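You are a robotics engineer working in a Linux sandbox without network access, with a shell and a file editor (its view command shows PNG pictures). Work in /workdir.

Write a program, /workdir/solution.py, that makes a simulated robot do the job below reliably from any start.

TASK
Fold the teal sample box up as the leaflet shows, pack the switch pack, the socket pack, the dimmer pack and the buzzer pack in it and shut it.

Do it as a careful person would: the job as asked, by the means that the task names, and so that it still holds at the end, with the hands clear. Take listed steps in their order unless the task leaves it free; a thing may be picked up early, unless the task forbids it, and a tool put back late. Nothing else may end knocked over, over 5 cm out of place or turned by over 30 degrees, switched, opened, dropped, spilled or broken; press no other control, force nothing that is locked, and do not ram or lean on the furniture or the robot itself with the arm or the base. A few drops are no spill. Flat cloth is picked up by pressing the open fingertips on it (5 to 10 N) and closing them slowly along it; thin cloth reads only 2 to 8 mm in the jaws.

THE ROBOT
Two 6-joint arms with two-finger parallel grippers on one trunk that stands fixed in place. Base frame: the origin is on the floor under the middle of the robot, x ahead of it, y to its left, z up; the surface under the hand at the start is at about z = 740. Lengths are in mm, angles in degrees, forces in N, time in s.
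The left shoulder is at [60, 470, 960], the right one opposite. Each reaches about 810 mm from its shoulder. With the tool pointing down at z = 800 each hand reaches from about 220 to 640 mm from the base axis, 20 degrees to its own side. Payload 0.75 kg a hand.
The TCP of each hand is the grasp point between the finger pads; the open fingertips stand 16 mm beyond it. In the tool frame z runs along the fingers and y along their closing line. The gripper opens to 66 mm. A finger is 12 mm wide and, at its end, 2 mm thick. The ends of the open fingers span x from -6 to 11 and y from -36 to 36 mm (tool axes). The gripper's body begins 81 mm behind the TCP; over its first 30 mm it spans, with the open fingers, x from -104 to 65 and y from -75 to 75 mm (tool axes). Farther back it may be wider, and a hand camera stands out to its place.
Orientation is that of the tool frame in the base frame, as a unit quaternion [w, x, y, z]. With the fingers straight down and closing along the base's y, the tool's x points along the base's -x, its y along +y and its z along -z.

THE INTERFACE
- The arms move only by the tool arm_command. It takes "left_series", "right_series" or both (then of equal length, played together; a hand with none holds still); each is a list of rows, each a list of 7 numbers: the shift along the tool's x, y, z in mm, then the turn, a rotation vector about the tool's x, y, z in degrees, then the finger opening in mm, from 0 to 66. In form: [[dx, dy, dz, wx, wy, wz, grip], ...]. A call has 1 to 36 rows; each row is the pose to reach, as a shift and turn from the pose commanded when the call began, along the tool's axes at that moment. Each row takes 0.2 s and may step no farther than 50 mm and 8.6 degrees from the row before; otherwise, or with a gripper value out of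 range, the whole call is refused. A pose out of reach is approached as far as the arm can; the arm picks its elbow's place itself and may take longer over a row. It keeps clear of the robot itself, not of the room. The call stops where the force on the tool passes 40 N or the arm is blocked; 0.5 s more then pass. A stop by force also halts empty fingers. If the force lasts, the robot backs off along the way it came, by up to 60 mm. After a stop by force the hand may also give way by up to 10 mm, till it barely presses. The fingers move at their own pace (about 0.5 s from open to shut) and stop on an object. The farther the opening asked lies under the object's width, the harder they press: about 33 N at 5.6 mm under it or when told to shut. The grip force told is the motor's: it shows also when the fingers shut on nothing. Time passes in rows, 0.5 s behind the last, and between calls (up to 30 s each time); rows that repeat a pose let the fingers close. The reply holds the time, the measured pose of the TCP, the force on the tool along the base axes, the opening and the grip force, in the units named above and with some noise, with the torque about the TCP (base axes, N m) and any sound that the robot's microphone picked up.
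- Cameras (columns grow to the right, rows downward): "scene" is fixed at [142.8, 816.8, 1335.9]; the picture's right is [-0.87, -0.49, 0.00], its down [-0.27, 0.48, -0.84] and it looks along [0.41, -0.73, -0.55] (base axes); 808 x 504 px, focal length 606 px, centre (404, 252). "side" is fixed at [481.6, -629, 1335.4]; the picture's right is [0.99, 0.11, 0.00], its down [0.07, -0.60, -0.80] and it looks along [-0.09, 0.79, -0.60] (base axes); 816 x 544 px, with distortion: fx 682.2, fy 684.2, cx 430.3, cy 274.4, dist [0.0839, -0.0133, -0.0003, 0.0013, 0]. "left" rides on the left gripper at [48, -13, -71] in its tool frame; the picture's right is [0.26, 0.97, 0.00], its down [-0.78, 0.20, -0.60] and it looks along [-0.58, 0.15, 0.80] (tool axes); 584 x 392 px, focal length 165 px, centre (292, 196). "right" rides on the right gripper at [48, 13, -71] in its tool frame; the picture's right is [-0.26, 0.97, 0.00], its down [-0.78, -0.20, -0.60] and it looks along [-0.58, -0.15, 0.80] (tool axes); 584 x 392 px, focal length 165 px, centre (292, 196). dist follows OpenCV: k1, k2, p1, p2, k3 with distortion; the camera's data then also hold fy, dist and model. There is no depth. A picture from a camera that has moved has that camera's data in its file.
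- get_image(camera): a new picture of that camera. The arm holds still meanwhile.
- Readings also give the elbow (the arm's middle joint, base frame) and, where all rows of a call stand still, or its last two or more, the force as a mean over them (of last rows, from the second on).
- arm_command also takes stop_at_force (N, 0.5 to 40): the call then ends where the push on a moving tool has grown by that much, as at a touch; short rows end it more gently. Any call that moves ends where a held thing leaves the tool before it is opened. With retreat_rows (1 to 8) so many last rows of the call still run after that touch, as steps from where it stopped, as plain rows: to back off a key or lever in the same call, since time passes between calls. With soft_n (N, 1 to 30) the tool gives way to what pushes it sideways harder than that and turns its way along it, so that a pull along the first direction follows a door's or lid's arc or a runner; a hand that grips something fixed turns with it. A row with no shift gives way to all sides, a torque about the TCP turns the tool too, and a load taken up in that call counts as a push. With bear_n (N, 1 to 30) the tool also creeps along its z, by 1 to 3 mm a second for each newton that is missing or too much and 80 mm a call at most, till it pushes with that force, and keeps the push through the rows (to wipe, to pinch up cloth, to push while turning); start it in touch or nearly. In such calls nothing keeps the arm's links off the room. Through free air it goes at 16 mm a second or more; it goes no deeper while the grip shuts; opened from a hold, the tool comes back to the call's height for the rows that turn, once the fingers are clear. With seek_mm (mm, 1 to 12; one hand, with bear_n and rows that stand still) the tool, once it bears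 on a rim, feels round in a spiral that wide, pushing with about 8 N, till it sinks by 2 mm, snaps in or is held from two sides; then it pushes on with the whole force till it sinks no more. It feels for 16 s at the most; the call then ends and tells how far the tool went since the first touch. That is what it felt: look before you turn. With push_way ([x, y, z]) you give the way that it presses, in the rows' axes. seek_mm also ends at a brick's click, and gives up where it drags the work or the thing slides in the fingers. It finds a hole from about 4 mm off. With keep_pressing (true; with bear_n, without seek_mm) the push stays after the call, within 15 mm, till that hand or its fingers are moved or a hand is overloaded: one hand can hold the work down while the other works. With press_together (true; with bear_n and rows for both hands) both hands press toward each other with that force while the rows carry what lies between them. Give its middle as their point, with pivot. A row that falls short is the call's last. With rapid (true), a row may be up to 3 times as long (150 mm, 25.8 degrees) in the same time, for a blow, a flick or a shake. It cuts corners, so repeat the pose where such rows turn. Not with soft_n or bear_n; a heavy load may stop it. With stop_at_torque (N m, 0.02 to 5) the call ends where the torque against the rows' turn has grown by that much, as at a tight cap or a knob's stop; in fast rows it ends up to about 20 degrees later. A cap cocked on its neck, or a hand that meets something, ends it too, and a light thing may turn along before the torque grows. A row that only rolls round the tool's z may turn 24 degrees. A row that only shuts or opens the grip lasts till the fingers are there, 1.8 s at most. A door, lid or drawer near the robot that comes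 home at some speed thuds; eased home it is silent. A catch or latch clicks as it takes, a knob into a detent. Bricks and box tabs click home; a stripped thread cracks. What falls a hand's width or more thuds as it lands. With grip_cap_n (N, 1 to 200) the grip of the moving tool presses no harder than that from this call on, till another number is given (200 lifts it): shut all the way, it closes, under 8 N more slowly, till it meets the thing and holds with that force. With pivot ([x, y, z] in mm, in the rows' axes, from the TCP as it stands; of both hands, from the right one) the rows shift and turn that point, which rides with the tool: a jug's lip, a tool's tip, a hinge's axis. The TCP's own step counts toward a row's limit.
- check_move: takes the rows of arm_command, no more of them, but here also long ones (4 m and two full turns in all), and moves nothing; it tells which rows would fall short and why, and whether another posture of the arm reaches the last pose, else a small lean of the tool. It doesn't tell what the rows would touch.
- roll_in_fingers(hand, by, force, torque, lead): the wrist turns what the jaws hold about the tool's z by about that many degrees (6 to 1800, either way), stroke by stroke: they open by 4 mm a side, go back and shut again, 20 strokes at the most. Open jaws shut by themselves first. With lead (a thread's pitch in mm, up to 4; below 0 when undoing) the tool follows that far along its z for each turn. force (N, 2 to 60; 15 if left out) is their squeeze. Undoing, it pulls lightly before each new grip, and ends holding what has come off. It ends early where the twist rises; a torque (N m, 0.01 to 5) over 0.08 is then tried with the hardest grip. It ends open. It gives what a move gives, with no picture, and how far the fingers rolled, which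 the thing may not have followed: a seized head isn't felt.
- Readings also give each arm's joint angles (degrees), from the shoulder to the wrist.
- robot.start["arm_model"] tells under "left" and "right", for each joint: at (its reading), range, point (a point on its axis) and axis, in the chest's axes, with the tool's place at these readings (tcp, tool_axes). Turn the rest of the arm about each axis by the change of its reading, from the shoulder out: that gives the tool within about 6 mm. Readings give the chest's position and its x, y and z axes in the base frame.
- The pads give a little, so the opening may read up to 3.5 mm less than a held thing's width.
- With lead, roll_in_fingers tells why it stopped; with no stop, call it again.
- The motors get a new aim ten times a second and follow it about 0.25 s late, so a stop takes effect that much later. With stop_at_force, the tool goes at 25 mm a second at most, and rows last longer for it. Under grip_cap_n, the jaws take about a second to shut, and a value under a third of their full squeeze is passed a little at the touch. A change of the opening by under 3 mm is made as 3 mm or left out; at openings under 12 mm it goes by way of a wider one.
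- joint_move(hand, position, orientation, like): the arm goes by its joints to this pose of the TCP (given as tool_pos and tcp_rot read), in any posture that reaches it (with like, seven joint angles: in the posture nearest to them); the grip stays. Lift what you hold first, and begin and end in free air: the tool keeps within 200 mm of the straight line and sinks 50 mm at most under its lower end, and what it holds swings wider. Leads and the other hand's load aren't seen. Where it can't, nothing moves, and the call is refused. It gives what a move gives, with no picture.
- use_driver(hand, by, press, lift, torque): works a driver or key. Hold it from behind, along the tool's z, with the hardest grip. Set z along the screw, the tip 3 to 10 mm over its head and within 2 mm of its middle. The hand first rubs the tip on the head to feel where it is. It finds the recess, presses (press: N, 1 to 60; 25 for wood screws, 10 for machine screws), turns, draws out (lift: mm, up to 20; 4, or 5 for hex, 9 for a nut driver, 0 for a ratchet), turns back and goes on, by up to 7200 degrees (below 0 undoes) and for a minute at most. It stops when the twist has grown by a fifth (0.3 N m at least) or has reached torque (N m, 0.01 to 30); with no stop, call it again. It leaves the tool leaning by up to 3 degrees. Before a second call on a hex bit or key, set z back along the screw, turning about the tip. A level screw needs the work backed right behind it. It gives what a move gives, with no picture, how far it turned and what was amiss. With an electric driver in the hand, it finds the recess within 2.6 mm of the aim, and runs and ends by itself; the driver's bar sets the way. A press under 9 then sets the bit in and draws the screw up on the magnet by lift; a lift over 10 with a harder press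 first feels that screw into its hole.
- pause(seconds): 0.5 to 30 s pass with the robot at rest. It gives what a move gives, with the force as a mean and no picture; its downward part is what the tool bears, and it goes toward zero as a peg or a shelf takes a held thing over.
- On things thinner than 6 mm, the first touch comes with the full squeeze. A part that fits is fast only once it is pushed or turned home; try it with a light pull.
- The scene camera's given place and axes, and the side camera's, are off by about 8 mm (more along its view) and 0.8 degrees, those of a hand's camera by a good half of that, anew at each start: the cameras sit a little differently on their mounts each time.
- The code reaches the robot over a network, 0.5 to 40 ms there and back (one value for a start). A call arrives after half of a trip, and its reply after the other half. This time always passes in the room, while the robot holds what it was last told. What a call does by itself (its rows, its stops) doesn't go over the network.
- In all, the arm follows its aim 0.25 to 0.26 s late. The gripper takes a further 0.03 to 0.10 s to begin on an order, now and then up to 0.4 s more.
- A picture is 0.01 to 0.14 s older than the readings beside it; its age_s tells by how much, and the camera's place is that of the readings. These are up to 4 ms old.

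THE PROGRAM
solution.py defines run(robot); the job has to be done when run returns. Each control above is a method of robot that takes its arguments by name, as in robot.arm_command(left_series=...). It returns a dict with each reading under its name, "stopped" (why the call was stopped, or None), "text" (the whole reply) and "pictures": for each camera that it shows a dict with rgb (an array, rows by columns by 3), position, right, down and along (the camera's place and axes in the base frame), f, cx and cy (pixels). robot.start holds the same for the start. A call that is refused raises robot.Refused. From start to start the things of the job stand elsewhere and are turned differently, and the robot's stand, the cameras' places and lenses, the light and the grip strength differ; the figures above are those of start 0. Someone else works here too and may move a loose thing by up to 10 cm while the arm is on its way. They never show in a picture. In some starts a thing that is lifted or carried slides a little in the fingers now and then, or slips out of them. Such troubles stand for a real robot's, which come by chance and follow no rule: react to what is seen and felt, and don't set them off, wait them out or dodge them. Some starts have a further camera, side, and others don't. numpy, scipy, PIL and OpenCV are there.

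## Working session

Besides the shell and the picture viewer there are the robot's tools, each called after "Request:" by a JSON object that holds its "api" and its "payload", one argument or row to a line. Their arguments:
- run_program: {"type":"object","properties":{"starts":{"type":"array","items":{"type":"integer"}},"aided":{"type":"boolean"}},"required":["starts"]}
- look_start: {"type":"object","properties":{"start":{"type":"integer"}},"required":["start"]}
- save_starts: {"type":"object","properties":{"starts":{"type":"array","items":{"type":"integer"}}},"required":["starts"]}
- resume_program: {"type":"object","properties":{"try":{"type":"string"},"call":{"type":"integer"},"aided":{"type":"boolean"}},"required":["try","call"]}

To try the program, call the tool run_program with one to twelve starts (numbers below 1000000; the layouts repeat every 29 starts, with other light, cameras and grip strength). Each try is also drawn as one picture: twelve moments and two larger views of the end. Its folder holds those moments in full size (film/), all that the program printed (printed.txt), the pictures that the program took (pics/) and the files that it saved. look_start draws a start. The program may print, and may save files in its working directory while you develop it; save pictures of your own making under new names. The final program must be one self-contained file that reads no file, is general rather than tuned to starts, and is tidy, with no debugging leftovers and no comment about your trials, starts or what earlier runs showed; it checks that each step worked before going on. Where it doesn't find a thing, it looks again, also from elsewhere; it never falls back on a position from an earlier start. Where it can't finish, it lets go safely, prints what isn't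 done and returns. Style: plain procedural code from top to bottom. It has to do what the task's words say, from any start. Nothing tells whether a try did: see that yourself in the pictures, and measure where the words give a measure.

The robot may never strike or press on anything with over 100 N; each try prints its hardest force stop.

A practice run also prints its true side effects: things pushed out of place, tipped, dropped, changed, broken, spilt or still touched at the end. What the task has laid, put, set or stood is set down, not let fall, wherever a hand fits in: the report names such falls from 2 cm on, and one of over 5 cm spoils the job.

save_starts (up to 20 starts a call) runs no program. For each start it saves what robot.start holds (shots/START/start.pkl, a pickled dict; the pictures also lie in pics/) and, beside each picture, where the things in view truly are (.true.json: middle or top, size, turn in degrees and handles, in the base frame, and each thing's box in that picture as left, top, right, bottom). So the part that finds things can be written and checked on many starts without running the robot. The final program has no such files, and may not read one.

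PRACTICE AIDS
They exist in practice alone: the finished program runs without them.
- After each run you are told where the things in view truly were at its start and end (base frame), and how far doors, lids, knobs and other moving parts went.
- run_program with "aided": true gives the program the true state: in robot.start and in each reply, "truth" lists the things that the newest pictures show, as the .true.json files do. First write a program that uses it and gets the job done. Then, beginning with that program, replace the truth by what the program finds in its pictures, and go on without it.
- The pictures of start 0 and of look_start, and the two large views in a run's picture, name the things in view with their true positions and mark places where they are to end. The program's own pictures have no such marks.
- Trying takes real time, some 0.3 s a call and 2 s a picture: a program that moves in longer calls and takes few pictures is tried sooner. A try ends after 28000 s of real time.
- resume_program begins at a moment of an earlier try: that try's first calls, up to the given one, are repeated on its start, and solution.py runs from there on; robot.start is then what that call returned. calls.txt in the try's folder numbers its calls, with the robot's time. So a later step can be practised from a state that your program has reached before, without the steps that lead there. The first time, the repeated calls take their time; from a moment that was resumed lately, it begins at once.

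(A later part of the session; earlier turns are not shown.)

```bash
cd /workdir/src; cat a_base.py b_move.py c_model.py
```

```text
"""Fold the teal sample box, pack the four packs in it and shut it.

Lengths are in mm, angles in degrees and forces in N. The box frame has its origin on the table under the middle of
the box's floor, y toward the lid and z up. A pose is (position, rotation, finger opening) of a tool.
"""
import functools
import itertools
import re

import cv2
import numpy as np
from scipy.ndimage import map_coordinates
from scipy.optimize import least_squares
from scipy.spatial.transform import Rotation

S = {}  # all that is known about the robot and the scene, filled in by run()


class GiveUp(Exception):
    """The job cannot go on; the text says why."""


# ---------------------------------------------------------------- geometry

EX, EY, EZ = np.eye(3)
TABLE = 740.0


def sin(a):
    return np.sin(np.radians(a))


def cos(a):
    return np.cos(np.radians(a))


def atan(y, x):
    return np.degrees(np.arctan2(y, x))


def wrap(a):
    return (a + 180) % 360 - 180


def norm(v):
    return np.linalg.norm(v, axis=-1)


def unit(v):
    v = np.asarray(v, float)
    return v / norm(v)[..., None]


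def rot(axis, a):
    """Rotation matrices about the coordinate axis 0, 1 or 2."""
    R = np.zeros(np.shape(a) + (3, 3))
    i, j = (axis + 1) % 3, (axis + 2) % 3
    R[..., axis, axis] = 1
    R[..., i, i] = R[..., j, j] = cos(a)
    R[..., j, i] = sin(a)
    R[..., i, j] = -sin(a)
    return R


def exp_rot(v):
    return Rotation.from_rotvec(np.radians(v)).as_matrix()


def log_rot(R):
    return np.degrees(Rotation.from_matrix(R).as_rotvec())


def frame(z, y):
    """The rotation with this z axis and, as nearly as may be, this y axis."""
    z = unit(z)
    y = unit(y - z * np.dot(y, z))
    return np.column_stack([np.cross(y, z), y, z])


def placed(points, spot):
    """Points of a thing's own frame in the base frame, when it lies on the table at spot = (x, y, yaw)."""
    return np.asarray(points) @ rot(2, spot[2]).T + [spot[0], spot[1], TABLE]


def placed_at_each(points, spots):
    return points @ np.swapaxes(rot(2, spots[:, 2]), 1, 2) + (spots * [1, 1, 0] + TABLE * EZ)[:, None]


def unplaced(points, spot):
    return (np.asarray(points) - [spot[0], spot[1], TABLE]) @ rot(2, spot[2])


def placed_pose(pose, spot):
    return placed(pose[0], spot), rot(2, spot[2]) @ pose[1], pose[2]


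def grid(*ranges):
    return np.array(list(itertools.product(*ranges)), float)


def beyond(polygon, points):
    """How far points lie outside a convex, anticlockwise polygon (below zero inside)."""
    along = unit(np.roll(polygon, -1, 0) - polygon)
    out = np.c_[along[:, 1], -along[:, 0]]
    return (points[..., :2] @ out.T - (polygon * out).sum(1)).max(-1)


def hull(points):
    return cv2.convexHull(np.asarray(points, np.float32)[:, :2].copy())[:, 0].astype(float)


def gaps_between(a, b):
    return np.sqrt(np.maximum((a * a).sum(1)[:, None] + (b * b).sum(1) - 2 * a @ b.T, 0))


def cuboid_distance(points, middle, half):
    return norm(np.maximum(np.abs(points - middle) - half, 0))


# ---------------------------------------------------------------- the arms

HANDS = ("left", "right")
OTHER = {"left": "right", "right": "left"}
SIDE = {"left": 1, "right": -1}
SHOULDER = {hand: np.array([60.0, 470 * SIDE[hand], 960]) for hand in HANDS}
UPPER, CRANK, FORE, WRIST = 300.0, 59.55, 300.0, 199.7
JOINT_LOW = np.array([-175, -104, 2, -175, -105, -175.0])
JOINT_HIGH = np.array([175, 70, 178, 175, 126, 175.0])
TIP = np.array([3.8, 0, 16])  # the middle of the fingertips' edge in the tool frame
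DOWN = np.diag([-1.0, 1, -1])
# Balls (x, y, z, radius) that cover one finger and the gripper's body with its cameras, in the tool frame.
FINGER = np.array([[3, 2, 8, 7], [1, 7, -12, 13], [0, 13, -34, 20], [0, 17, -58, 26]], float)
BODY = np.array([[0, y, -90, 23] for y in (-60, -30, 0, 30, 60)] + [
    [50, 0, -84, 24], [-90, 0, -120, 34], [-55, 0, -125, 27], [-10, 0, -120, 33], [0, 0, -160, 37], [0, 0, -200, 35]])
RADII = np.r_[FINGER[:, 3], FINGER[:, 3], BODY[:, 3], [31] * 5]
CHEST = (200, 835)  # front and top of the trunk's plate


def forward(hand, q):
    """The tool's position and rotation for any array of joint angles."""
    s, q = SIDE[hand], np.moveaxis(q, -1, 0)
    R = rot(2, -s * q[0]) @ rot(1, q[1])
    p = SHOULDER[hand] + R @ [CRANK, 0, UPPER]
    R = R @ rot(1, q[2] - 90)
    p = p + FORE * R[..., 0]
    R = R @ rot(0, -s * q[3]) @ rot(1, q[4]) @ rot(0, -s * q[5])
    return p + WRIST * R[..., 0], R @ rot(1, 90)


def inverse(hand, p, R):
    """Joint angles for any array of tool poses, the wrist's distance from the shoulder, and the elbow's place."""
    s = SIDE[hand]
    d = p - WRIST * R[..., 2] - SHOULDER[hand]
    azimuth, out, stretch = atan(d[..., 1], d[..., 0]), norm(d[..., :2]), norm(d)
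    upper = np.hypot(UPPER, CRANK)
    spread = np.arccos(np.clip((upper ** 2 + stretch ** 2 - FORE ** 2) / (2 * upper * stretch), -1, 1))
    rise = atan(d[..., 2], out) + np.degrees(spread)
    lift = 90 - rise - atan(CRANK, UPPER)
    dip = -atan(d[..., 2] - upper * sin(rise), out - upper * cos(rise))
    M = np.swapaxes(rot(2, azimuth) @ rot(1, dip), -1, -2) @ R @ rot(1, -90)
    q = np.stack([-s * azimuth, lift, dip - lift + 90, -s * atan(M[..., 1, 0], -M[..., 2, 0]),
                  np.degrees(np.arccos(np.clip(M[..., 0, 0], -1, 1))), -s * atan(M[..., 0, 1], M[..., 0, 2])], -1)
    elbow = SHOULDER[hand] + upper * np.stack([cos(rise) * cos(azimuth), cos(rise) * sin(azimuth), sin(rise)], -1)
    return q, stretch, elbow


def jacobian(hand, q, at=np.zeros(3)):
    p, R = forward(hand, q)
    p1, R1 = forward(hand, q + 0.01 * np.eye(6))
    return np.c_[p1 + R1 @ at - p - R @ at, log_rot(R1 @ R.T)].T / 0.01


def hand_balls(p, R, opening):
    """The middles of the balls that cover a hand, for any array of poses."""
    finger = FINGER[:, :3] + np.asarray(opening)[..., None, None] / 2 * EY
    body = np.broadcast_to(BODY[:, :3], finger.shape[:-2] + (len(BODY), 3))
    return p[..., None, :] + np.concatenate([finger, finger * [1, -1, 1], body], -2) @ np.swapaxes(R, -1, -2)


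def arm_balls(hand, p, R, opening):
    """The same with the forearm."""
    wrist, elbow = (p - WRIST * R[..., 2])[..., None, :], inverse(hand, p, R)[2][..., None, :]
    return np.concatenate([hand_balls(p, R, opening), wrist + (elbow - wrist) * np.c_[[.15, .3, .5, .75, 1]]], -2)


def ball_gap(a, b):
    """The least gap between two hands, each given as balls at one or more poses."""
    ra, rb = (np.resize(RADII[:x.shape[-2]], x.size // 3) for x in (a, b))
    return (gaps_between(a.reshape(-1, 3), b.reshape(-1, 3)) - ra[:, None] - rb).min()


def stacked(poses):
    return tuple(np.array(x, float) for x in zip(*poses))


def aim(point, z, y, opening, finger=0, squeeze=0):
    """The pose with tool axes z and y that has the middle between the fingertips, or finger +1 or -1, at point."""
    R = frame(z, np.asarray(y, float))
    return point - R @ (TIP + finger * opening / 2 * EY), R, max(opening - squeeze, 0)


def on_corner(pose):
    """The same with the lower corner of the fingertips at that point."""
    across = pose[1][:, 0]
    return shifted(pose, across * np.clip(across[2] * 30, -5, 5))


def shifted(pose, by, opening=None):
    return pose[0] + by, pose[1], pose[2] if opening is None else opening


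# ---------------------------------------------------------------- moving

SLACK_LOW = np.array([-.17, .1, -.1, -.17, -.27, -.22])  # friction and weight leave each joint this far off its command
SLACK_HIGH = np.array([.17, 2.1, .8, .17, .27, .22])
GIVE = 0.0573 / np.radians([200, 220, 220, 60, 100, 20])  # degrees that each joint yields to a load


def joints_at(hand, q, p, R, doubt):
    """Joint angles near q, by about this doubt, that bring the tool to a pose."""
    p0, R0 = forward(hand, q)
    weights = 1 / np.repeat([0.12, 0.06], 3)
    J, miss = jacobian(hand, q) * weights[:, None], np.r_[p - p0, log_rot(R @ R0.T)]
    return q + np.linalg.solve(J.T @ J + np.eye(6) / doubt ** 2, J.T @ (miss * weights))


def joint_reading(reply, hand):
    """The joint angles, made finer with the tool's pose that was read beside them."""
    R = Rotation.from_quat(np.roll(reply[hand + "_tcp_rot"], -1)).as_matrix()
    return joints_at(hand, np.delete(reply[hand + "_joint angles"], 2), reply[hand + "_tool_pos"], R, 0.035)


def rest_at(hand, q, slack):
    S[hand].update(read=q, at=q, wanted=q, command=q - slack, load=0)


def wanted(hand):
    """The pose that the hand was last sent to."""
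    return *forward(hand, S[hand]["wanted"] + S[hand]["offset"]), S[hand]["opening"]


def measured(hand):
    return *forward(hand, S[hand]["read"] + S[hand]["offset"]), S["reply"][hand + "_width"]


def tip_of(pose, finger=0):
    return pose[0] + pose[1] @ (TIP + finger * pose[2] / 2 * EY)


def in_steps(hand, poses, step, turn):
    p, R, _ = wanted(hand)
    path = []
    for p1, R1, opening in poses:
        swing = log_rot(R.T @ R1)
        count = max(1, int(np.ceil(max(norm(p1 - p) / step, norm(swing) / turn) - 1e-6)))
        path += [(p + (p1 - p) * k, R @ exp_rot(swing * k), opening) for k in np.arange(1, count + 1) / count]
        p, R = p1, R1
    return path


def rows_for(hand, path, push):
    """The rows that make the soft arm follow a path and push with a force, and the state that they end in."""
    arm = S[hand]
    p0, R0 = forward(hand, arm["command"])
    q, slack = arm["at"], np.clip(arm["at"] - arm["command"] + arm["load"], SLACK_LOW, SLACK_HIGH)
    rows, load = [], np.zeros(6)
    for p, R, opening in path:
        goal = np.clip(inverse(hand, p, R)[0] - arm["offset"], JOINT_LOW, JOINT_HIGH)
        slack, q = np.clip(slack - 12 * (goal - q) * (SLACK_HIGH - SLACK_LOW), SLACK_LOW, SLACK_HIGH), goal
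        if push is not None:
            load = jacobian(hand, q, TIP)[:3].T @ push * GIVE
            slack = np.clip(slack - 4 * load * (SLACK_HIGH - SLACK_LOW), SLACK_LOW, SLACK_HIGH)
        p, R = forward(hand, q - slack + load)
        rows.append([*((p - p0) @ R0), *log_rot(R0.T @ R), float(np.clip(opening, 0, 66))])
    return np.array(rows), dict(wanted=q, at=q, command=q - slack + load, load=load, opening=rows[-1][6])


def go(hand, poses, push=None, hold=0, step=22, turn=5.5, touching=False, carrying=False, **options):
    """Move a hand through poses of the base frame. False if a force or, when carrying, a slip has ended the move."""
    path = in_steps(hand, poses, step, turn)
    path += path[-1:] * hold
    arm, calls = S[hand], 0
    while path and calls < 12:
        rows, end = rows_for(hand, path[:30], push)
        jumps = np.diff(np.vstack([np.zeros(7), rows]), axis=0)
        parts = np.ceil(np.maximum(norm(jumps[:, :3]) / 46, norm(jumps[:, 3:6]) / 8.2) + 1e-9).astype(int)
        if parts.sum() > 36 and len(rows) > 1:
            count = max(1, (parts.cumsum() <= 36).sum())
            (rows, end), jumps, parts = rows_for(hand, path[:count], push), jumps[:count], parts[:count]
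        series = [(row - jump * k / n * np.r_[np.ones(6), 0]).tolist()
                  for row, jump, n in zip(rows, jumps, parts) for k in range(n)[::-1]]
        reply = S["reply"] = S["robot"].arm_command(**{hand + "_series": series}, **options)
        S["clicks"] += len(re.findall(r"click", " ".join(re.findall(r"heard:.*", reply["text"]))))
        stop, calls, before = reply["stopped"] or "", calls + 1, arm["read"]
        for either in HANDS:
            S[either]["read"] = joint_reading(reply, either)
        if stop:
            reset = "measured one" in stop
            for either in HANDS if reset else [hand]:
                rest_at(either, S[either]["read"], 0 if reset else (SLACK_LOW + SLACK_HIGH) / 2)
            row = int(re.search(r"row (\d+)|$", stop)[1] or 1)
            arm["opening"] = series[min(row, len(series)) - 1][6]
            if carrying or "left the tool" not in stop:
                return False
            path = path[min((parts.cumsum() < row).sum(), len(path) - 1):]
            continue
        arm.update(end)
        if push is None and not touching:
            q, slack = arm["read"], end["wanted"] - end["command"]
            dragged = ((slack <= SLACK_LOW + 1e-6) | (slack >= SLACK_HIGH - 1e-6)) & (np.abs(q - before) > 0.2)
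            arm.update(at=q, command=np.where(dragged, end["command"] + 0.7 * np.clip(q - end["wanted"], -.5, .5),
                                              q - np.clip(q - end["command"], SLACK_LOW, SLACK_HIGH)))
        path = path[len(rows):]
    return not path


def settle(hand, within=0.8):
    """Repeat the last pose till the fingertips are there."""
    for _ in range(3):
        if norm(tip_of(measured(hand)) - tip_of(wanted(hand))) < within:
            break
        go(hand, [wanted(hand)])



def follow(hand, poses, finger, bias=0):
    """Go through poses one by one, making up for what a load takes from a fingertip's way. Gives the last make-up."""
    for pose in poses:
        for _ in range(2):
            if not go(hand, [shifted(pose, bias)], touching=True):
                return 0
            miss = tip_of(pose, finger) - tip_of((*measured(hand)[:2], pose[2]), finger)
            bias = bias + 0.8 * miss
            bias = bias * min(1, 10 / norm(bias))
            if norm(miss) < 2.5:
                break
    return bias


def width(hand):
    return S["reply"][hand + "_width"]


# ---------------------------------------------------------------- the box and the packs

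CARD = 3.0
PACK = np.array([54.0, 42, 30])
PACK_COLOURS = {  # hue, the spread of the hue, least saturation
    "switch pack": (220, 17, .3), "socket pack": (25, 12, .3), "dimmer pack": (268, 26, .2), "buzzer pack": (0, 12, .3)}
PACK_PLACES = ([34.5, 26], [-34.5, 26], [34.5, -23], [-34.5, -23])


def both_sides(half):
    return half + [(-x, y) for x, y in half[::-1]]


def blank():
    """The flat blank: name -> (parent, a point on its crease, the way from there across it, its outline)."""
    panels = {
        "floor": (None, (0, 69), (0, -1), both_sides([(84, -69), (84, 69)])),
        "front wall": ("floor", (0, -69), (0, -1), both_sides([(85, -119), (85, -69)])),
        "wall top": ("front wall", (0, -119), (0, -1), both_sides([(81.5, -126), (81.5, -119)])),
        "inner wall": ("wall top", (0, -126), (0, -1), both_sides([(78.5, -175), (81.5, -126)])),
        "back wall": ("floor", (0, 69), (0, 1), both_sides([(84, 69), (84, 119.4)])),
        "lid": ("back wall", (0, 119.4), (0, 1), both_sides([(79.7, 119.4), (79.7, 247)])),
        "flap": ("lid", (0, 247), (0, 1), both_sides([(75, 247), (63.1, 289)]))}
    ear = [(87.5, 65.7), (132.3, 65.7), (132.3, 102.8), (122.3, 123), (87.5, 123)]
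    wing = [(79.7, 124.9), (88.2, 127.1), (95.8, 132), (103.2, 139.5), (112.4, 153), (121.7, 171.2), (121.7, 224.1),
            (79.7, 240.7)]
    for side, s in (("left ", -1), ("right ", 1)):
        panels[side + "side"] = ("floor", (84 * s, 0), (s, 0), [(x * s, y) for x, y in (
            (84, -65.7), (134.2, -65.7), (134.2, 65.7), (84, 65.7))])
        panels[side + "back ear"] = (side + "side", (0, 65.7), (0, 1), [(x * s, y) for x, y in ear])
        panels[side + "front ear"] = (side + "side", (0, -65.7), (0, -1),
                                      [(x * s, -y - 3.5 * (y > 70)) for x, y in ear])
        panels[side + "wing"] = ("lid", (79.7 * s, 197), (s, 0), [(x * s, y) for x, y in wing])
    return {name: (parent, np.r_[at, CARD / 2], np.r_[way, 0.0], hull(outline))
            for name, (parent, at, way, outline) in panels.items()}


PANELS = blank()
NAMES = list(PANELS)
FLAT = dict.fromkeys(NAMES, 0.0)  # crease angles; that of the floor is its tilt about the back wall's crease


def folded(angles):
    """For each panel the rotation and the shift that take its points from the flat blank to the box frame."""
    moves = {None: (np.eye(3), np.zeros(3))}
    for name, (parent, at, way, _) in PANELS.items():
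        R, t = moves[parent]
        turn = rot(0, angles[name] * way[1]) if way[1] else rot(1, -angles[name] * way[0])
        moves[name] = (R @ turn, t + R @ (at - turn @ at))
    return np.array([moves[name][0] for name in NAMES]), np.array([moves[name][1] for name in NAMES])


def rim_samples():
    """Points along all panels' edges: panel, point, outward direction, and whether the edge is a cut one."""
    rows = []
    for i, (name, (_, _, _, outline)) in enumerate(PANELS.items()):
        creases = [(at, way) for child, (parent, at, way, _) in PANELS.items() if parent and name in (child, parent)]
        for a, b in zip(outline, np.roll(outline, -1, 0)):
            length, along = norm(b - a), unit(b - a)
            cut = not any(max(abs((end - at[:2]) @ way[:2]) for end in (a, b)) < 0.5 for at, way in creases)
            count = int((length - 4) / 5) + 1
            for p in a + along * (2 + (np.arange(count)[:, None] + .5) / count * (length - 4)):
                tab = name == "inner wall" and p[1] < -174 and 27 < abs(p[0]) < 64
                if length > 8 and not tab:
                    rows.append((i, np.r_[p, CARD / 2], [along[1], -along[0], 0], cut))
    return [np.array(column) for column in zip(*rows)]


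def face_samples():
    """Points spread over all panels: panel and point."""
    points = grid(np.arange(-128, 129, 16), np.arange(-167, 289, 16), [CARD / 2])
    return [np.array(column) for column in zip(*[
        (i, p) for i, name in enumerate(NAMES) for p in points[beyond(PANELS[name][3], points) < -3]])]


def carried_by(name):
    """Whether each panel turns with the crease of this one."""
    def hangs(panel):
        return panel is not None and (panel == name or hangs(PANELS[panel][0]))
    return np.array([hangs(panel) for panel in NAMES])


RIM_PANEL, RIM_POINT, RIM_OUT, RIM_CUT = rim_samples()
FACE_PANEL, FACE_POINT = face_samples()
CARRIED = np.array([carried_by(name) for name in NAMES])


def bent(moves, panels, points):
    """Points of the flat blank in the box frame."""
    return np.einsum("nij,nj->ni", moves[0][panels], points) + moves[1][panels]


def card_points(angles):
    """Points all over the card, in the box frame."""
    return bent(folded(angles), np.r_[RIM_PANEL[::2], FACE_PANEL], np.r_[RIM_POINT[::2], FACE_POINT])


def rest_after(angle):
    """Where a crease springs back to after it was folded this far."""
    return max(0.63 * angle - 11, 0)


# ---------------------------------------------------------------- hand poses for each step, in the box frame

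def lever_pose(name, way, inset, height, tilt, opening, squeeze=0):
    """One fingertip stands inset from a panel's crease, and the hand tilts so that the other one comes over it."""
    roll, along = way
    _, at, out, _ = PANELS[name]
    point = at * [1, 1, 0] + along * np.cross(EZ, out) - inset * out + height * EZ
    z, y = out * sin(tilt) - EZ * cos(tilt), out * cos(tilt) + EZ * sin(tilt)
    return aim(point, z, -roll * y, opening, roll, squeeze)


def lever_stroke(length, start, end):
    """The inset and the rows (panel angle, tilt, opening) that fold a panel of this length as far as one grip can."""
    inset = min((63.2 if start < 12 else 61) - length * cos(start) - sin(start) * (1.5 - .114 * length), length + 4)
    along, tilt, bite, rows = np.linspace(1, length, 50), -2.1 if start < 8 else 0, None, []
    for angle in np.arange(start, end + 1):
        x = along * cos(angle) + 1.5 * sin(angle) + inset
        z = along * sin(angle) - 1.5 * cos(angle) - (1 if angle < 12 else 1.5)
        if bite is None:
            bite = max(0, z[-1] * cos(tilt) - x[-1] * sin(tilt))
        elif angle - tilt < 60:
            tilt = atan(z[-1], x[-1]) - np.degrees(np.arcsin(bite / np.hypot(x[-1], z[-1])))
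        else:
            tilt += np.clip(min(40, atan(z[33], x[33])) - tilt, -2, 1)
        depth, across = z * cos(tilt) - x * sin(tilt), x * cos(tilt) + z * sin(tilt)
        rows.append((angle, tilt, (across - .114 * depth)[depth >= min(0, depth.max())].max() - 1))
        if tilt > 41 or (inset < length and across[-1] < 18):
            break
    return inset, rows


def press_pose(way, height=0):
    """Shut fingertips on a point, with the hand leaning toward an azimuth."""
    point, azimuth, lean, roll = way
    R = rot(2, azimuth) @ rot(1, lean) @ DOWN @ rot(2, roll)
    return on_corner(aim(np.add(point, height * EZ), R[:, 2], R[:, 1], 0))


def ear_pose(name, way, angle, opening=0, height=0):
    """A pinch on an ear of an upright side."""
    roll, lean = way
    sx, sy = PANELS[PANELS[name][0]][2][0], PANELS[name][2][1]
    out, face = np.array([-sx * sin(angle), sy * cos(angle), 0]), np.array([sx * cos(angle), sy * sin(angle), 0])
    point = [sx * 85, sy * 65.7, 27 + height] + 42 * out
    return aim(point, out * sin(lean) - EZ * cos(lean), roll * face, opening)


def front_pose(way, y, z, lean, opening=0, finger=0, squeeze=0):
    """Jaws across the front wall, leaning outward; finger 1 is the inner one."""
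    roll, x, sway = way
    R = rot(1, sway) @ rot(0, lean)
    return aim(np.array([x, y, z]), -R[:, 2], roll * R[:, 1], opening, roll * finger, squeeze)


# The shut fingertips' way (y, z) from before the inner wall's edge, under it and up.
RAISE = [(-190, 4.5), (-173, 4.5), (-164, 34), (-151, 53), (-134, 69), (-106, 84), (-78, 89)]
# The inner fingertip's way (y, z) over the front wall, the hand's lean, and y of the outer fingertip.
ROLL = [(-62, 86, 32, -95), (-50, 80, 35, -85), (-42, 73, 35, -79), (-37, 65, 33, -76), (-34, 56, 29, -74),
        (-33, 47, 23, -73), (-35, 38, 15, -73), (-40, 29, 8, -72), (-48, 23, 3, -72), (-57, 21, 0, -71)]


def roll_pose(way, y, z, lean, outer, squeeze=0):
    """The inner finger bears on the inner wall and the outer one backs the front wall."""
    return front_pose(way, y, z, lean, (y - outer) / cos(lean), 1, squeeze)


def seat_pose(way, height):
    """Open fingertips across the top of the rolled front wall."""
    roll, lean = way
    return aim(np.array([0, -64.5, 54 + height]), EY * sin(lean) - EZ * cos(lean), roll * EX, 50)


def tip_up_pose(way, angle, opening=0, height=0):
    """A pinch on the front wall while the tray is tipped up about the back wall's crease."""
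    p, R, _ = front_pose(way, -65.5, 16 + height, 0)
    at, turn = PANELS["floor"][1], rot(0, -angle)
    return at + turn @ (p - at), turn @ R, opening


def wall_pose(way, opening=0, height=0):
    """A pinch on an upright wall, to slide the box by."""
    name, along, roll, sway = way
    _, at, out, _ = PANELS[name]
    side = np.cross(EZ, out)
    point = at * [1, 1, 0] + along * side + (18 + height) * EZ - out * (3.5 if name == "front wall" else -1)
    return aim(point, -side * sin(sway) - EZ * cos(sway), roll * out, opening)


def lid_pose(way, back, lid):
    """The front finger on the outside of the lid, with the back wall and the lid at these angles."""
    roll, x = way
    point = np.array([x, 69, CARD / 2]) + sum(length * np.array([0, cos(a), sin(a)]) for length, a in (
        (50.4, back), (110 - 0.95 * lid, back + lid), (2.5, back + lid - 90)))
    return aim(point, rot(0, -37) @ -EZ, roll * rot(0, -37) @ EY, 60, -roll)


def corner_pose(way, tilt):
    """The rear finger behind the back wall, and the front one tilted down on the lid."""
    roll, x = way
    return aim(np.array([x, 71.5, 38]), rot(0, -tilt) @ -EZ, roll * rot(0, -tilt) @ EY, 60, roll)


def lid_top_pose(way, height, tilt):
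    """The front finger alone on top of the shut lid."""
    roll, x = way
    return aim(np.array([x, 14, height]), rot(0, -tilt) @ -EZ, roll * rot(0, -tilt) @ EY, 66, -roll)


def guide_pose(way, y, z):
    """The helping hand's fingertips, from the front: on top of the front wall, or before the lid's flap."""
    roll, azimuth = way
    R = rot(2, azimuth) @ rot(1, 45) @ DOWN
    return aim(np.array([0, y, z]), R[:, 2], roll * R[:, 1], 24 * (azimuth == -90))


def pack_pose(way, height=0, spare=12):
    """A grip on a pack, in the pack's frame; turn 0 and 180 take it by its length."""
    turn, lean = way
    R = rot(2, turn + 90) @ rot(1, lean) @ DOWN
    point = (height + 12) * EZ + 8 * sin(lean) * (rot(2, turn + 90) @ -EX)
    return aim(point, R[:, 2], R[:, 1], max(PACK[turn // 90 % 2] + spare, 0))
```

```bash
cd /workdir/src; cat d_see.py
```

```text
# ---------------------------------------------------------------- seeing

HAND_VIEW = Rotation.from_matrix(np.array([[.2563, .9666, 0], [-.7759, .2057, -.5964], [-.5765, .1528, .8027]]).T)
FINGER_SHAPE = np.array([(x, y, 17) for x in (-2, 10) for y in (-1, 3)] + [
    (x, y, z) for x, z in ((-27, -57), (26, -46), (26, -58)) for y in (6, 29)])
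LEAFLET = (420, 295, 26)  # width and length of its face, and how far it leans back


def camera_of(hand, q=None):
    """The axes and the place of a hand's camera at the joint angles last read."""
    arm = S[hand]
    p, R = forward(hand, (arm["read"] if q is None else q) + arm["offset"])
    return R @ arm["view"], p + R @ arm["mount"]


def project(view, points):
    """Pixel coordinates of points; far outside the picture for those behind the camera."""
    ray = (points - view["at"]) @ view["axes"]
    depth = np.maximum(ray[..., 2], 1e-3)
    x, y = ray[..., 0] / depth, ray[..., 1] / depth
    if view["dist"] is not None:
        k1, k2, p1, p2, k3 = view["dist"]
        r = np.minimum(x * x + y * y, 1)
        x, y = x * k + 2 * p1 * x * y + p2 * (r + 2 * x * x), y * k + p1 * (r + 2 * y * y) + 2 * p2 * x * y
    return np.clip(np.stack([x, y], -1) * view["f"] + view["centre"], -9999, 9999)


def sample(picture, pixels, order=0):
    """The picture's values at pixels, zero outside."""
    return map_coordinates(picture, [pixels[..., 1], pixels[..., 0]], order=order, output=np.float32)


def view_of(camera, picture):
    """A picture with its camera's pose, its teal parts and the parts that no hand hides."""
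    view = dict(camera=camera, rgb=picture["rgb"], dist=picture.get("dist"), at=np.array(picture["position"], float),
                f=np.array([picture["f"], picture.get("fy", picture["f"])]),
                centre=np.array([picture["cx"], picture["cy"]]) - 0.5,
                axes=frame(picture["along"], np.array(picture["down"], float)))
    clear = np.ones(picture["rgb"].shape[:2], np.uint8)
    if camera in HANDS:
        view["axes"], view["at"] = camera_of(camera)
    elif camera in S["fixed"]:
        view["axes"], view["at"] = S["fixed"][camera]
    for hand in HANDS:
        p, R, opening = measured(hand)
        if hand == camera:
            for side in (1, -1):
                corners = project(view, p + (FINGER_SHAPE + opening / 2 * EY) * [1, side, 1] @ R.T)
                cv2.fillConvexPoly(clear, hull(corners).astype(np.int32), 0)
            clear[320:] = 0
        else:
            balls = arm_balls(hand, p, R, opening)
            for ball, radius in zip(balls, RADII):
                depth = (ball - view["at"]) @ view["axes"][:, 2]
                if depth > 40:
                    size = view["f"][0] * radius / depth
                    cv2.circle(clear, project(view, ball).astype(int).tolist(), int(size), 0, -1)
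    red, green, blue = cv2.split(cv2.GaussianBlur(picture["rgb"].astype(np.float32), (0, 0), 0.7))
    view["chroma"] = (green + blue) / 2 - red - 1.5 * np.maximum(np.abs(blue - 1.03 * green) - 0.12 * green - 3, 0)
    view["teal"] = view["chroma"] / ((green + blue) / 2 + 8)
    view["light"] = cv2.max(cv2.max(red, green), blue)
    view["clear"] = cv2.erode(clear, np.ones((5, 5), np.uint8), borderValue=0)
    return view


def told_mount(hand, picture):
    """Where the robot takes a hand's camera to sit, in the tool frame."""
    p, R = forward(hand, S[hand]["read"])
    return (picture["position"] - p) @ R, R.T @ frame(picture["along"], np.array(picture["down"], float))


def look(camera):
    """A new view. A hand may have crept since its last reading, which its camera's told pose shows."""
    picture = S["robot"].get_image(camera=camera)["pictures"][camera]
    if camera in HANDS:
        place, axes = S[camera]["told"]
        R = frame(picture["along"], np.array(picture["down"], float)) @ axes.T
        S[camera]["read"] = joints_at(camera, S[camera]["read"], picture["position"] - R @ place, R, 0.3)
    return view_of(camera, picture)


def search(evidence, spots):
    """How well each spot fits: evidence lists (view, votes for each pixel, points on the thing, points beside it)."""
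    score = np.zeros(len(spots))
    for view, votes, inside, outside in evidence:
        points = np.r_[inside, outside]
        weights = np.r_[np.full(len(inside), 1 / len(inside)), np.full(len(outside), -1 / len(outside))]
        for k in range(0, len(spots), 1000):
            score[k:k + 1000] += sample(votes, project(view, placed_at_each(points, spots[k:k + 1000]))) @ weights
    return score / len(evidence)


def best_spot(evidence, spots, shift, turn):
    """The best fitting of these spots, which lie so far apart, refined; and its score."""
    found = []
    for spot in spots[np.argsort(-search(evidence, spots))[:3]]:
        for scale in (0.5, 0.2, 0.08):
            near = spot + grid(*[range(-2, 3)] * 3) * [shift, shift, turn] * scale
            score = search(evidence, near)
            spot = near[score.argmax()]
        found.append((spot, score.max()))
    return max(found, key=lambda f: f[1])


def covered(moves, eye, points, own, nearer):
    """Whether the ray from the eye to each point meets another panel than its own (if nearer: before the point)."""
    hit = np.zeros(len(points), bool)
    for i, (R, t) in enumerate(zip(*moves)):
        start, ray = (eye - t) @ R, (points - eye) @ R
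        part = (CARD / 2 - start[2]) / (ray[:, 2] + 1e-9)
        inside = beyond(PANELS[NAMES[i]][3], start + part[:, None] * ray) < 1
        hit |= inside & (own != i) & (part > 0) & ((part < 1 - 2 / norm(ray)) | (not nearer))
    return hit


def box_edges(view, spot, angles):
    """The edge samples that this camera should see: panels, points, directions along the edge and away from teal."""
    moves, eye = folded(angles), unplaced(view["at"], spot)
    point, normal = bent(moves, RIM_PANEL, RIM_POINT), moves[0][RIM_PANEL, :, 2]
    out, to_eye = np.einsum("nij,nj->ni", moves[0][RIM_PANEL], RIM_OUT), unit(eye - point)
    facing = (to_eye * normal).sum(1)
    normal = normal * np.sign(facing)[:, None]
    point = point + CARD / 2 * normal
    cut_shows = RIM_CUT & ((to_eye * out).sum(1) > 0.3)
    seen = cut_shows | (np.abs(facing) > 0.15) & ~covered(moves, eye, point + 5 * out, RIM_PANEL, False)
    seen &= ~covered(moves, eye, point - out, RIM_PANEL, True)
    seen &= sample(view["clear"], project(view, placed(point, spot))) > 0
    away = np.where(cut_shows[:, None], -normal, out)
    return RIM_PANEL[seen], (RIM_POINT + np.sign(facing)[:, None] * CARD / 2 * EZ)[seen], away[seen], np.cross(
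        normal, out)[seen]


def find_edges(view, points, away, along, reach):
    """Where teal ends within reach pixels of each point: its pixel, the normal there, the offset, and whether found."""
    pixel = project(view, points)
    normal = unit((project(view, points + along) - pixel)[:, ::-1] * [1, -1] + 1e-9)
    normal *= np.sign(((project(view, points + away) - pixel) * normal).sum(1))[:, None]
    steps = np.arange(-reach - 4, reach + 4.1, 0.5)
    line = pixel[:, None] + normal[:, None] * steps[:, None]
    chroma, teal, clear = sample(view["chroma"], line, 1), sample(view["teal"], line, 1), sample(view["clear"], line)
    before, after = teal[:, 2:-14], np.min([teal[:, k:k - 16] for k in (10, 12, 14)], 0)
    fall = (chroma[:, 6:-10] - chroma[:, 10:-6]) / (np.abs(chroma[:, 2:-14]) + 10)
    peak = (fall >= np.roll(fall, 1, 1)) & (fall >= np.roll(fall, -1, 1)) & (fall > 0.18)
    peak &= (before > 0.27) & (after < 0.5 * before) & (clear[:, 2:-14] * clear[:, 14:-2] > 0)
    peak[:, [0, -1]] = False
    k = np.where(peak, np.abs(steps[8:-8]), 999).argmin(1).clip(1, peak.shape[1] - 2)
    a, b, c = (fall[np.arange(len(k)), k + d] for d in (-1, 0, 1))
    return pixel, normal, steps[8:-8][k] + (0.25 * (c - a) / (2 * b - a - c + 1e-6)).clip(-.5, .5), peak.any(1)


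def fit_box(view, spot, angles, doubt, reaches, without=()):
    """Fit the card's edges. doubt: how far the spot (3), the camera (3 + 3) and each crease may be off."""
    view, x = dict(view), np.zeros(len(doubt))
    axes, at, start = view["axes"], view["at"], np.array([angles[name] for name in NAMES])
    skipped = CARRIED[[NAMES.index(name) for name in without]].any(0)
    spot0, prior = np.array(spot, float), np.diag(1 / (np.array(doubt) + 1e-4) ** 2)
    for reach in reaches:
        panels, flat, away, along = (part[keep] for edges in [box_edges(view, spot, angles)]
                                     for keep in [~skipped[edges[0]]] for part in edges)
        turn = rot(2, spot[2])
        pixel, normal, offset, found = find_edges(view, placed(bent(folded(angles), panels, flat), spot),
                                                  away @ turn.T, along @ turn.T, reach)
        if found.sum() < 15:
            return None
        target, normal = (pixel + normal * offset[:, None])[found], normal[found]
        for _ in range(3):
            moves = folded(angles)
            points = placed(bent(moves, panels[found], flat[found]), spot)
            pixel = project(view, points)
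            miss = ((pixel - target) * normal).sum(1)
            slope = np.stack([((project(view, points + 0.1 * d) - pixel) * normal).sum(1) * 10 for d in np.eye(3)], 1)
            pivots = placed(bent(moves, np.arange(len(NAMES)), np.array([PANELS[n][1] for n in NAMES])), spot)
            hinges = np.einsum("nij,nj->ni", moves[0], np.cross([PANELS[n][2] for n in NAMES], EZ)) @ turn.T
            swing = np.radians(np.einsum("nki,ki->nk", np.cross(points[:, None] - pivots, slope[:, None]), hinges))
            J = np.c_[slope[:, :2], np.radians(np.cross(points - placed([0, 0, 0], spot), slope)[:, 2]), -slope,
                      -np.radians(np.cross(points - view["at"], slope)), swing * CARRIED[:, panels[found]].T]
            noise = max(reach / 6, 0.5)
            weights = 1 / (noise ** 2 + miss ** 2) / 2
            information = J.T @ (J * weights[:, None]) + prior
            x -= np.linalg.solve(information, J.T @ (weights * miss) + prior @ x)
            spot, angles = spot0 + x[:3], dict(zip(NAMES, start + x[9:]))
            view["at"], view["axes"] = at + x[3:6], exp_rot(x[6:9]) @ axes
    good = np.bincount(panels[found][np.abs(miss) < 1.2], minlength=len(NAMES))
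    return dict(view=view, spot=spot, angles=angles, spread=np.linalg.inv(information), count=good.sum(),
                share=good.sum() / len(panels), lost=[
                    name for i, name in enumerate(NAMES) if i and good[i] < 0.2 * (panels == i).sum() - 1.5])


def scan_crease(view, spot, angles, name, doubt):
    """The angle of one crease at which most of its panel's edges are found, if not by far then near the one given."""
    def support(angle):
        trial = {**angles, name: angle}
        panels, flat, away, along = box_edges(view, spot, trial)
        own, turn = CARRIED[NAMES.index(name), panels], rot(2, spot[2])
        _, _, offset, found = find_edges(view, placed(bent(folded(trial), panels[own], flat[own]), spot),
                                         away[own] @ turn.T, along[own] @ turn.T, 4)
        surprise = min(((angle - angles[name]) / doubt) ** 2, 7)
        return (found / (1 + (offset / 2) ** 2)).sum() - 0.2 * own.sum() - surprise
    return max(np.r_[angles[name] + np.arange(-15, 16, 2.5), 0:121:4].clip(0, 150), key=support)


def box_evidence(view, angles, spot):
    moves = folded(angles)
    beside = bent(moves, RIM_PANEL, RIM_POINT + 10 * RIM_OUT)
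    beside = beside[~covered(moves, unplaced(view["at"], spot), beside, -1, False)]
    votes = np.where(view["teal"] > 0.3, 1, -(view["light"] > 55).astype(np.float32)) * view["clear"]
    return view, votes, bent(moves, FACE_PANEL, FACE_POINT)[::3], beside[::3]


def doubts(spot, shift, turn, creases=()):
    return np.r_[spot, spot, spot / 2, [shift] * 3, [turn] * 3, [dict(creases).get(name, 0) for name in NAMES]]


def track_box(view, spot, unsure):
    """The box's spot and creases from one picture, or None; unsure tells by how much some creases may be off."""
    shift, turn = (0.5, 0.2) if view["camera"] in HANDS else (2, 0.2)
    creases = {name: 3 if abs(angle) > 4 else 0.7 for name, angle in S["angles"].items()}
    angles = dict(S["angles"])
    fit = fit_box(view, spot, angles, doubts(8, shift, turn, creases), (16, 9, 5), unsure) or fit_box(
        view, spot, angles, doubts(8, shift, turn, {**creases, **unsure}), (16, 9, 5))
    if fit is None:
        return None
    for name in NAMES:
        if name in unsure or name in fit["lost"]:
            angles[name] = scan_crease(fit["view"], fit["spot"], angles, name, unsure.get(name, 3))
    fit = fit_box(view, fit["spot"], angles, doubts(8, shift, turn, {**creases, **unsure}), (6, 4, 3))
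    sure = fit and fit["count"] >= 30 and fit["share"] > 0.5 and np.diag(fit["spread"])[:3].max() < 4 ** 2
    return fit if sure else None


def hsv_of(view):
    if "hsv" not in view:
        view["hsv"] = cv2.split(cv2.cvtColor(cv2.GaussianBlur(view["rgb"].astype(np.float32), (0, 0), 0.7),
                                             cv2.COLOR_RGB2HSV))
    return view["hsv"]


def on_plane(view, pixels, z):
    ray = np.c_[(pixels - view["centre"]) / view["f"], np.ones(len(pixels))] @ view["axes"].T
    return view["at"] + ray * ((z - view["at"][2]) / np.minimum(ray[:, 2:], -1e-3))


def find_pack(view, name, floor=0.0):
    """(misfit in mm, spot) of the patch that looks most like this pack standing at height floor, or None."""
    hue, saturation, value = hsv_of(view)
    own, spread, least = PACK_COLOURS[name]
    mask = (np.abs(wrap(hue - own)) < spread) & (saturation > least) & (saturation * value > 14)
    mask = cv2.morphologyEx(mask.astype(np.uint8), cv2.MORPH_CLOSE, np.ones((3, 3), np.uint8))
    corners = grid((-.5, .5), (-.5, .5), (0, 1)) * PACK + floor * EZ
    ways = np.c_[cos(np.arange(0, 360, 10)), sin(np.arange(0, 360, 10))]
    found = []
    for contour in cv2.findContours(mask, cv2.RETR_EXTERNAL, cv2.CHAIN_APPROX_NONE)[0]:
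        outline = contour[:, 0].astype(float)
        middle = on_plane(view, (outline.min(0) + outline.max(0))[None] / 2, TABLE + floor + 15)[0]
        scale = (middle - view["at"]) @ view["axes"][:, 2] / view["f"][0]
        if not (100 < middle[0] < 800 and abs(middle[1]) < 600 and 35 < np.ptp(outline, axis=0).max() * scale < 150):
            continue
        reach = (outline @ ways.T).max(0) + 0.2
        clear = sample(view["clear"], outline[(outline @ ways.T).argmax(0)] + 2 * ways) > 0
        if clear.sum() < 22:
            continue
        fit = min((least_squares(lambda spot: ((project(view, placed(corners, spot)) @ ways.T).max(0) - reach)[clear],
                                 [*middle[:2], yaw], loss="soft_l1", max_nfev=12) for yaw in (10, 70, 130)),
                  key=lambda f: f.cost)
        found.append((np.sqrt(np.mean(fit.fun ** 2)) * scale + (36 - clear.sum()) / 20, fit.x))
    return min((f for f in found if f[0] < 3), key=lambda f: f[0], default=None)


def find_leaflet(views):
    """The spot in the middle of the leaflet's front foot, with x pointing behind it; or None."""
    width, length, lean = LEAFLET
    up = np.array([sin(lean), 0, cos(lean)])
    inside, outside = (np.array([y * EY + s * up for y, s in points]) for points in (
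        np.r_[grid(np.linspace(-.47, .47, 16) * width, (8, 18, length - 10)),
              grid((8 - width / 2, width / 2 - 8), np.linspace(20, length - 20, 12))],
        np.r_[grid(np.linspace(-.47, .47, 16) * width, (-14, length + 14)),
              grid((-14 - width / 2, width / 2 + 14), np.linspace(20, length - 20, 8))]))
    evidence = []
    for view in views:
        table = np.median(sample(view["light"], project(view, placed(grid((-150, 150), range(-100, 200, 25), [0]),
                                                                     S["box"]))))
        white = (hsv_of(view)[1] < 0.25) & (view["light"] > 1.35 * max(table, 80))
        evidence.append((view, white.astype(np.float32) * view["clear"], inside, outside))
    spot, score = best_spot(evidence, grid(range(300, 900, 20), range(-100, 600, 25), range(-30, 76, 7)), 20, 6)
    return spot if score > 0.15 else None


def find_table_edge(views):
    """The table's near edge, which shows as a brown line: a spot on it whose x axis points across the table."""
    points = []
    for view in views:
        red, green, blue = cv2.split(cv2.GaussianBlur(view["rgb"].astype(np.float32), (0, 0), 0.6))
        warm = (red - (green + blue) / 2) / (red + 20)
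        ridge = cv2.morphologyEx(warm, cv2.MORPH_TOPHAT, np.ones((7, 7), np.uint8))
        rows, columns = np.nonzero((ridge > 0.05) & (warm > 0.07) & (green > blue) & (view["clear"] > 0))
        points.append(on_plane(view, np.c_[columns, rows], TABLE))
    points = np.concatenate(points)
    points = points[(np.abs(points[:, :2] - [330, 50]) < [230, 420]).all(1)]
    points = points[beyond(hull(RIM_POINT), unplaced(points, S["box"])) > 8]
    for spot in S["packs"].values():
        points = points[norm(points[:, :2] - spot[:2]) > 60]
    things = np.array([[*spot[:2], TABLE] for spot in [S["box"], *S["packs"].values()]])
    best = (0, 0, 0)
    for yaw in range(-60, 61):
        x, y, _ = unplaced(points, (0, 0, yaw)).T
        cells = np.histogram2d(x, y, [np.arange(0, 501, 4), np.arange(-700, 701, 12)])[0] > 0
        length = (cells[1:] | cells[:-1]).sum(1) - 0.5 * np.roll((cells[1:] | cells[:-1]).sum(1), -5)
        length[4 * np.arange(1, 125) > unplaced(things, (0, 0, yaw))[:, 0].min() - 20] = 0
        best = max(best, (length.max(), 4 * length.argmax() + 4, yaw))
    length, distance, yaw = best
    if length < 8:
        distance, yaw = things[:, 0].min() - 60, 0
    return np.array([distance * cos(yaw), distance * sin(yaw), yaw])


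def fit_line(picture, a, b, reach):
    """The straight edge from dark to light that runs near the points a and b."""
    along = np.linspace(0, 1, max(6, int(norm(b - a))))[:, None]
    normal, steps = unit(b - a)[::-1] * [1, -1], np.arange(-reach - 1, reach + 1.1, 0.25)
    profile = sample(picture, (a + (b - a) * along)[:, None] + normal * steps[:, None], 1)
    rise = profile[:, 8:] - profile[:, :-8]
    k = rise.argmax(1).clip(1, rise.shape[1] - 2)
    low, top, high = (rise[np.arange(len(k)), k + d] for d in (-1, 0, 1))
    offset = steps[4:-4][k] + (0.125 * (low - high) / (low - 2 * top + high - 1e-6)).clip(-.25, .25)
    terms, line = np.c_[np.ones(len(along)), along], np.array([np.median(offset), 0])
    for _ in range(6):
        weights = top.clip(0, 40) / (1 + ((offset - terms @ line) / 0.4) ** 2) + 1e-6
        line = np.linalg.solve(terms.T @ (terms * weights[:, None]), terms.T @ (weights * offset))
    return np.cross([*(a + normal * line[0]), 1], [*(b + normal * line.sum()), 1])


def fingertip_corners(light, guess, outline):
    """The two corners of a fingertip, from its outline's three edges (as pairs of pixels from the guess)."""
    edges = np.array(outline, float)
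    starts = np.where((norm(edges[:, 0]) < norm(edges[:, 1]))[:, None], edges[:, 0], edges[:, 1])
    ways = edges.sum(1) - 2 * starts
    points = starts + unit(ways) * (np.linspace(0.05, 0.95, 12)[:, None] * norm(ways).clip(0, 35))[..., None]
    normals = 2.5 * unit(edges[:, 1] - edges[:, 0])[:, ::-1] * [1, -1]
    places = grid(range(-26, 27), range(-26, 27))[:, None, None] + guess
    contrast = np.log((sample(light, places + points + normals, 1) + 15) / (
        sample(light, places + points - normals, 1) + 15))
    lines = []
    for a, b in edges + places[contrast.clip(-.2, .5).mean((1, 2)).argmax(), 0]:
        trim = (b - a) * (0.08 if norm(b - a) > 20 else 0.2)
        a, b = a + trim, b - trim
        for reach in (6 if norm(b - a) > 20 else 3, 2):
            line = fit_line(light, a, b, reach)
            a, b = (p - line[:2] * (line @ [*p, 1]) / (line[:2] @ line[:2]) for p in (a, b))
        lines.append(line)
    corners = np.cross(lines[1], [lines[0], lines[2]])
    return corners[:, :2] / corners[:, 2:]


def camera_mount(hand, picture):
    """The place and the axes of a hand's camera in the tool frame, from where it sees the open fingertips."""
    rgb = picture["rgb"] if hand == "left" else picture["rgb"][:, ::-1]
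    light = cv2.GaussianBlur(rgb.max(2).astype(np.float32), (0, 0), 0.7)
    near = fingertip_corners(light, (236, 152), [((-70, 9), (0, 0)), ((0, 0), (0, 11)), ((0, 11), (-28, 72))])
    far = fingertip_corners(light, (346, 180), [((2, 62), (-6, 12)), ((-6, 12), (0, 0)), ((0, 0), (55, 31))])[::-1]
    axes, place = HAND_VIEW.as_matrix(), 0
    for pixels, x, weight in zip(zip(near, far), (8.9, -1.3), (0.65, 0.35)):
        rays = np.c_[(np.array(pixels) - [291.5, 195.5]) / picture["f"], [1, 1]] @ axes.T
        lengths = np.linalg.lstsq(rays.T * [-1, 1], 66.5 * EY, rcond=None)[0]
        place = place + weight * ([x, 0, 16] - lengths @ rays / 2)
    if not norm(place - [48, -13, -71]) < 20:
        place = np.array([48.0, -13, -71])
    mirror = np.diag([1, SIDE[hand], 1])
    return mirror @ place, mirror @ axes @ np.diag([SIDE[hand], 1, 1])
```

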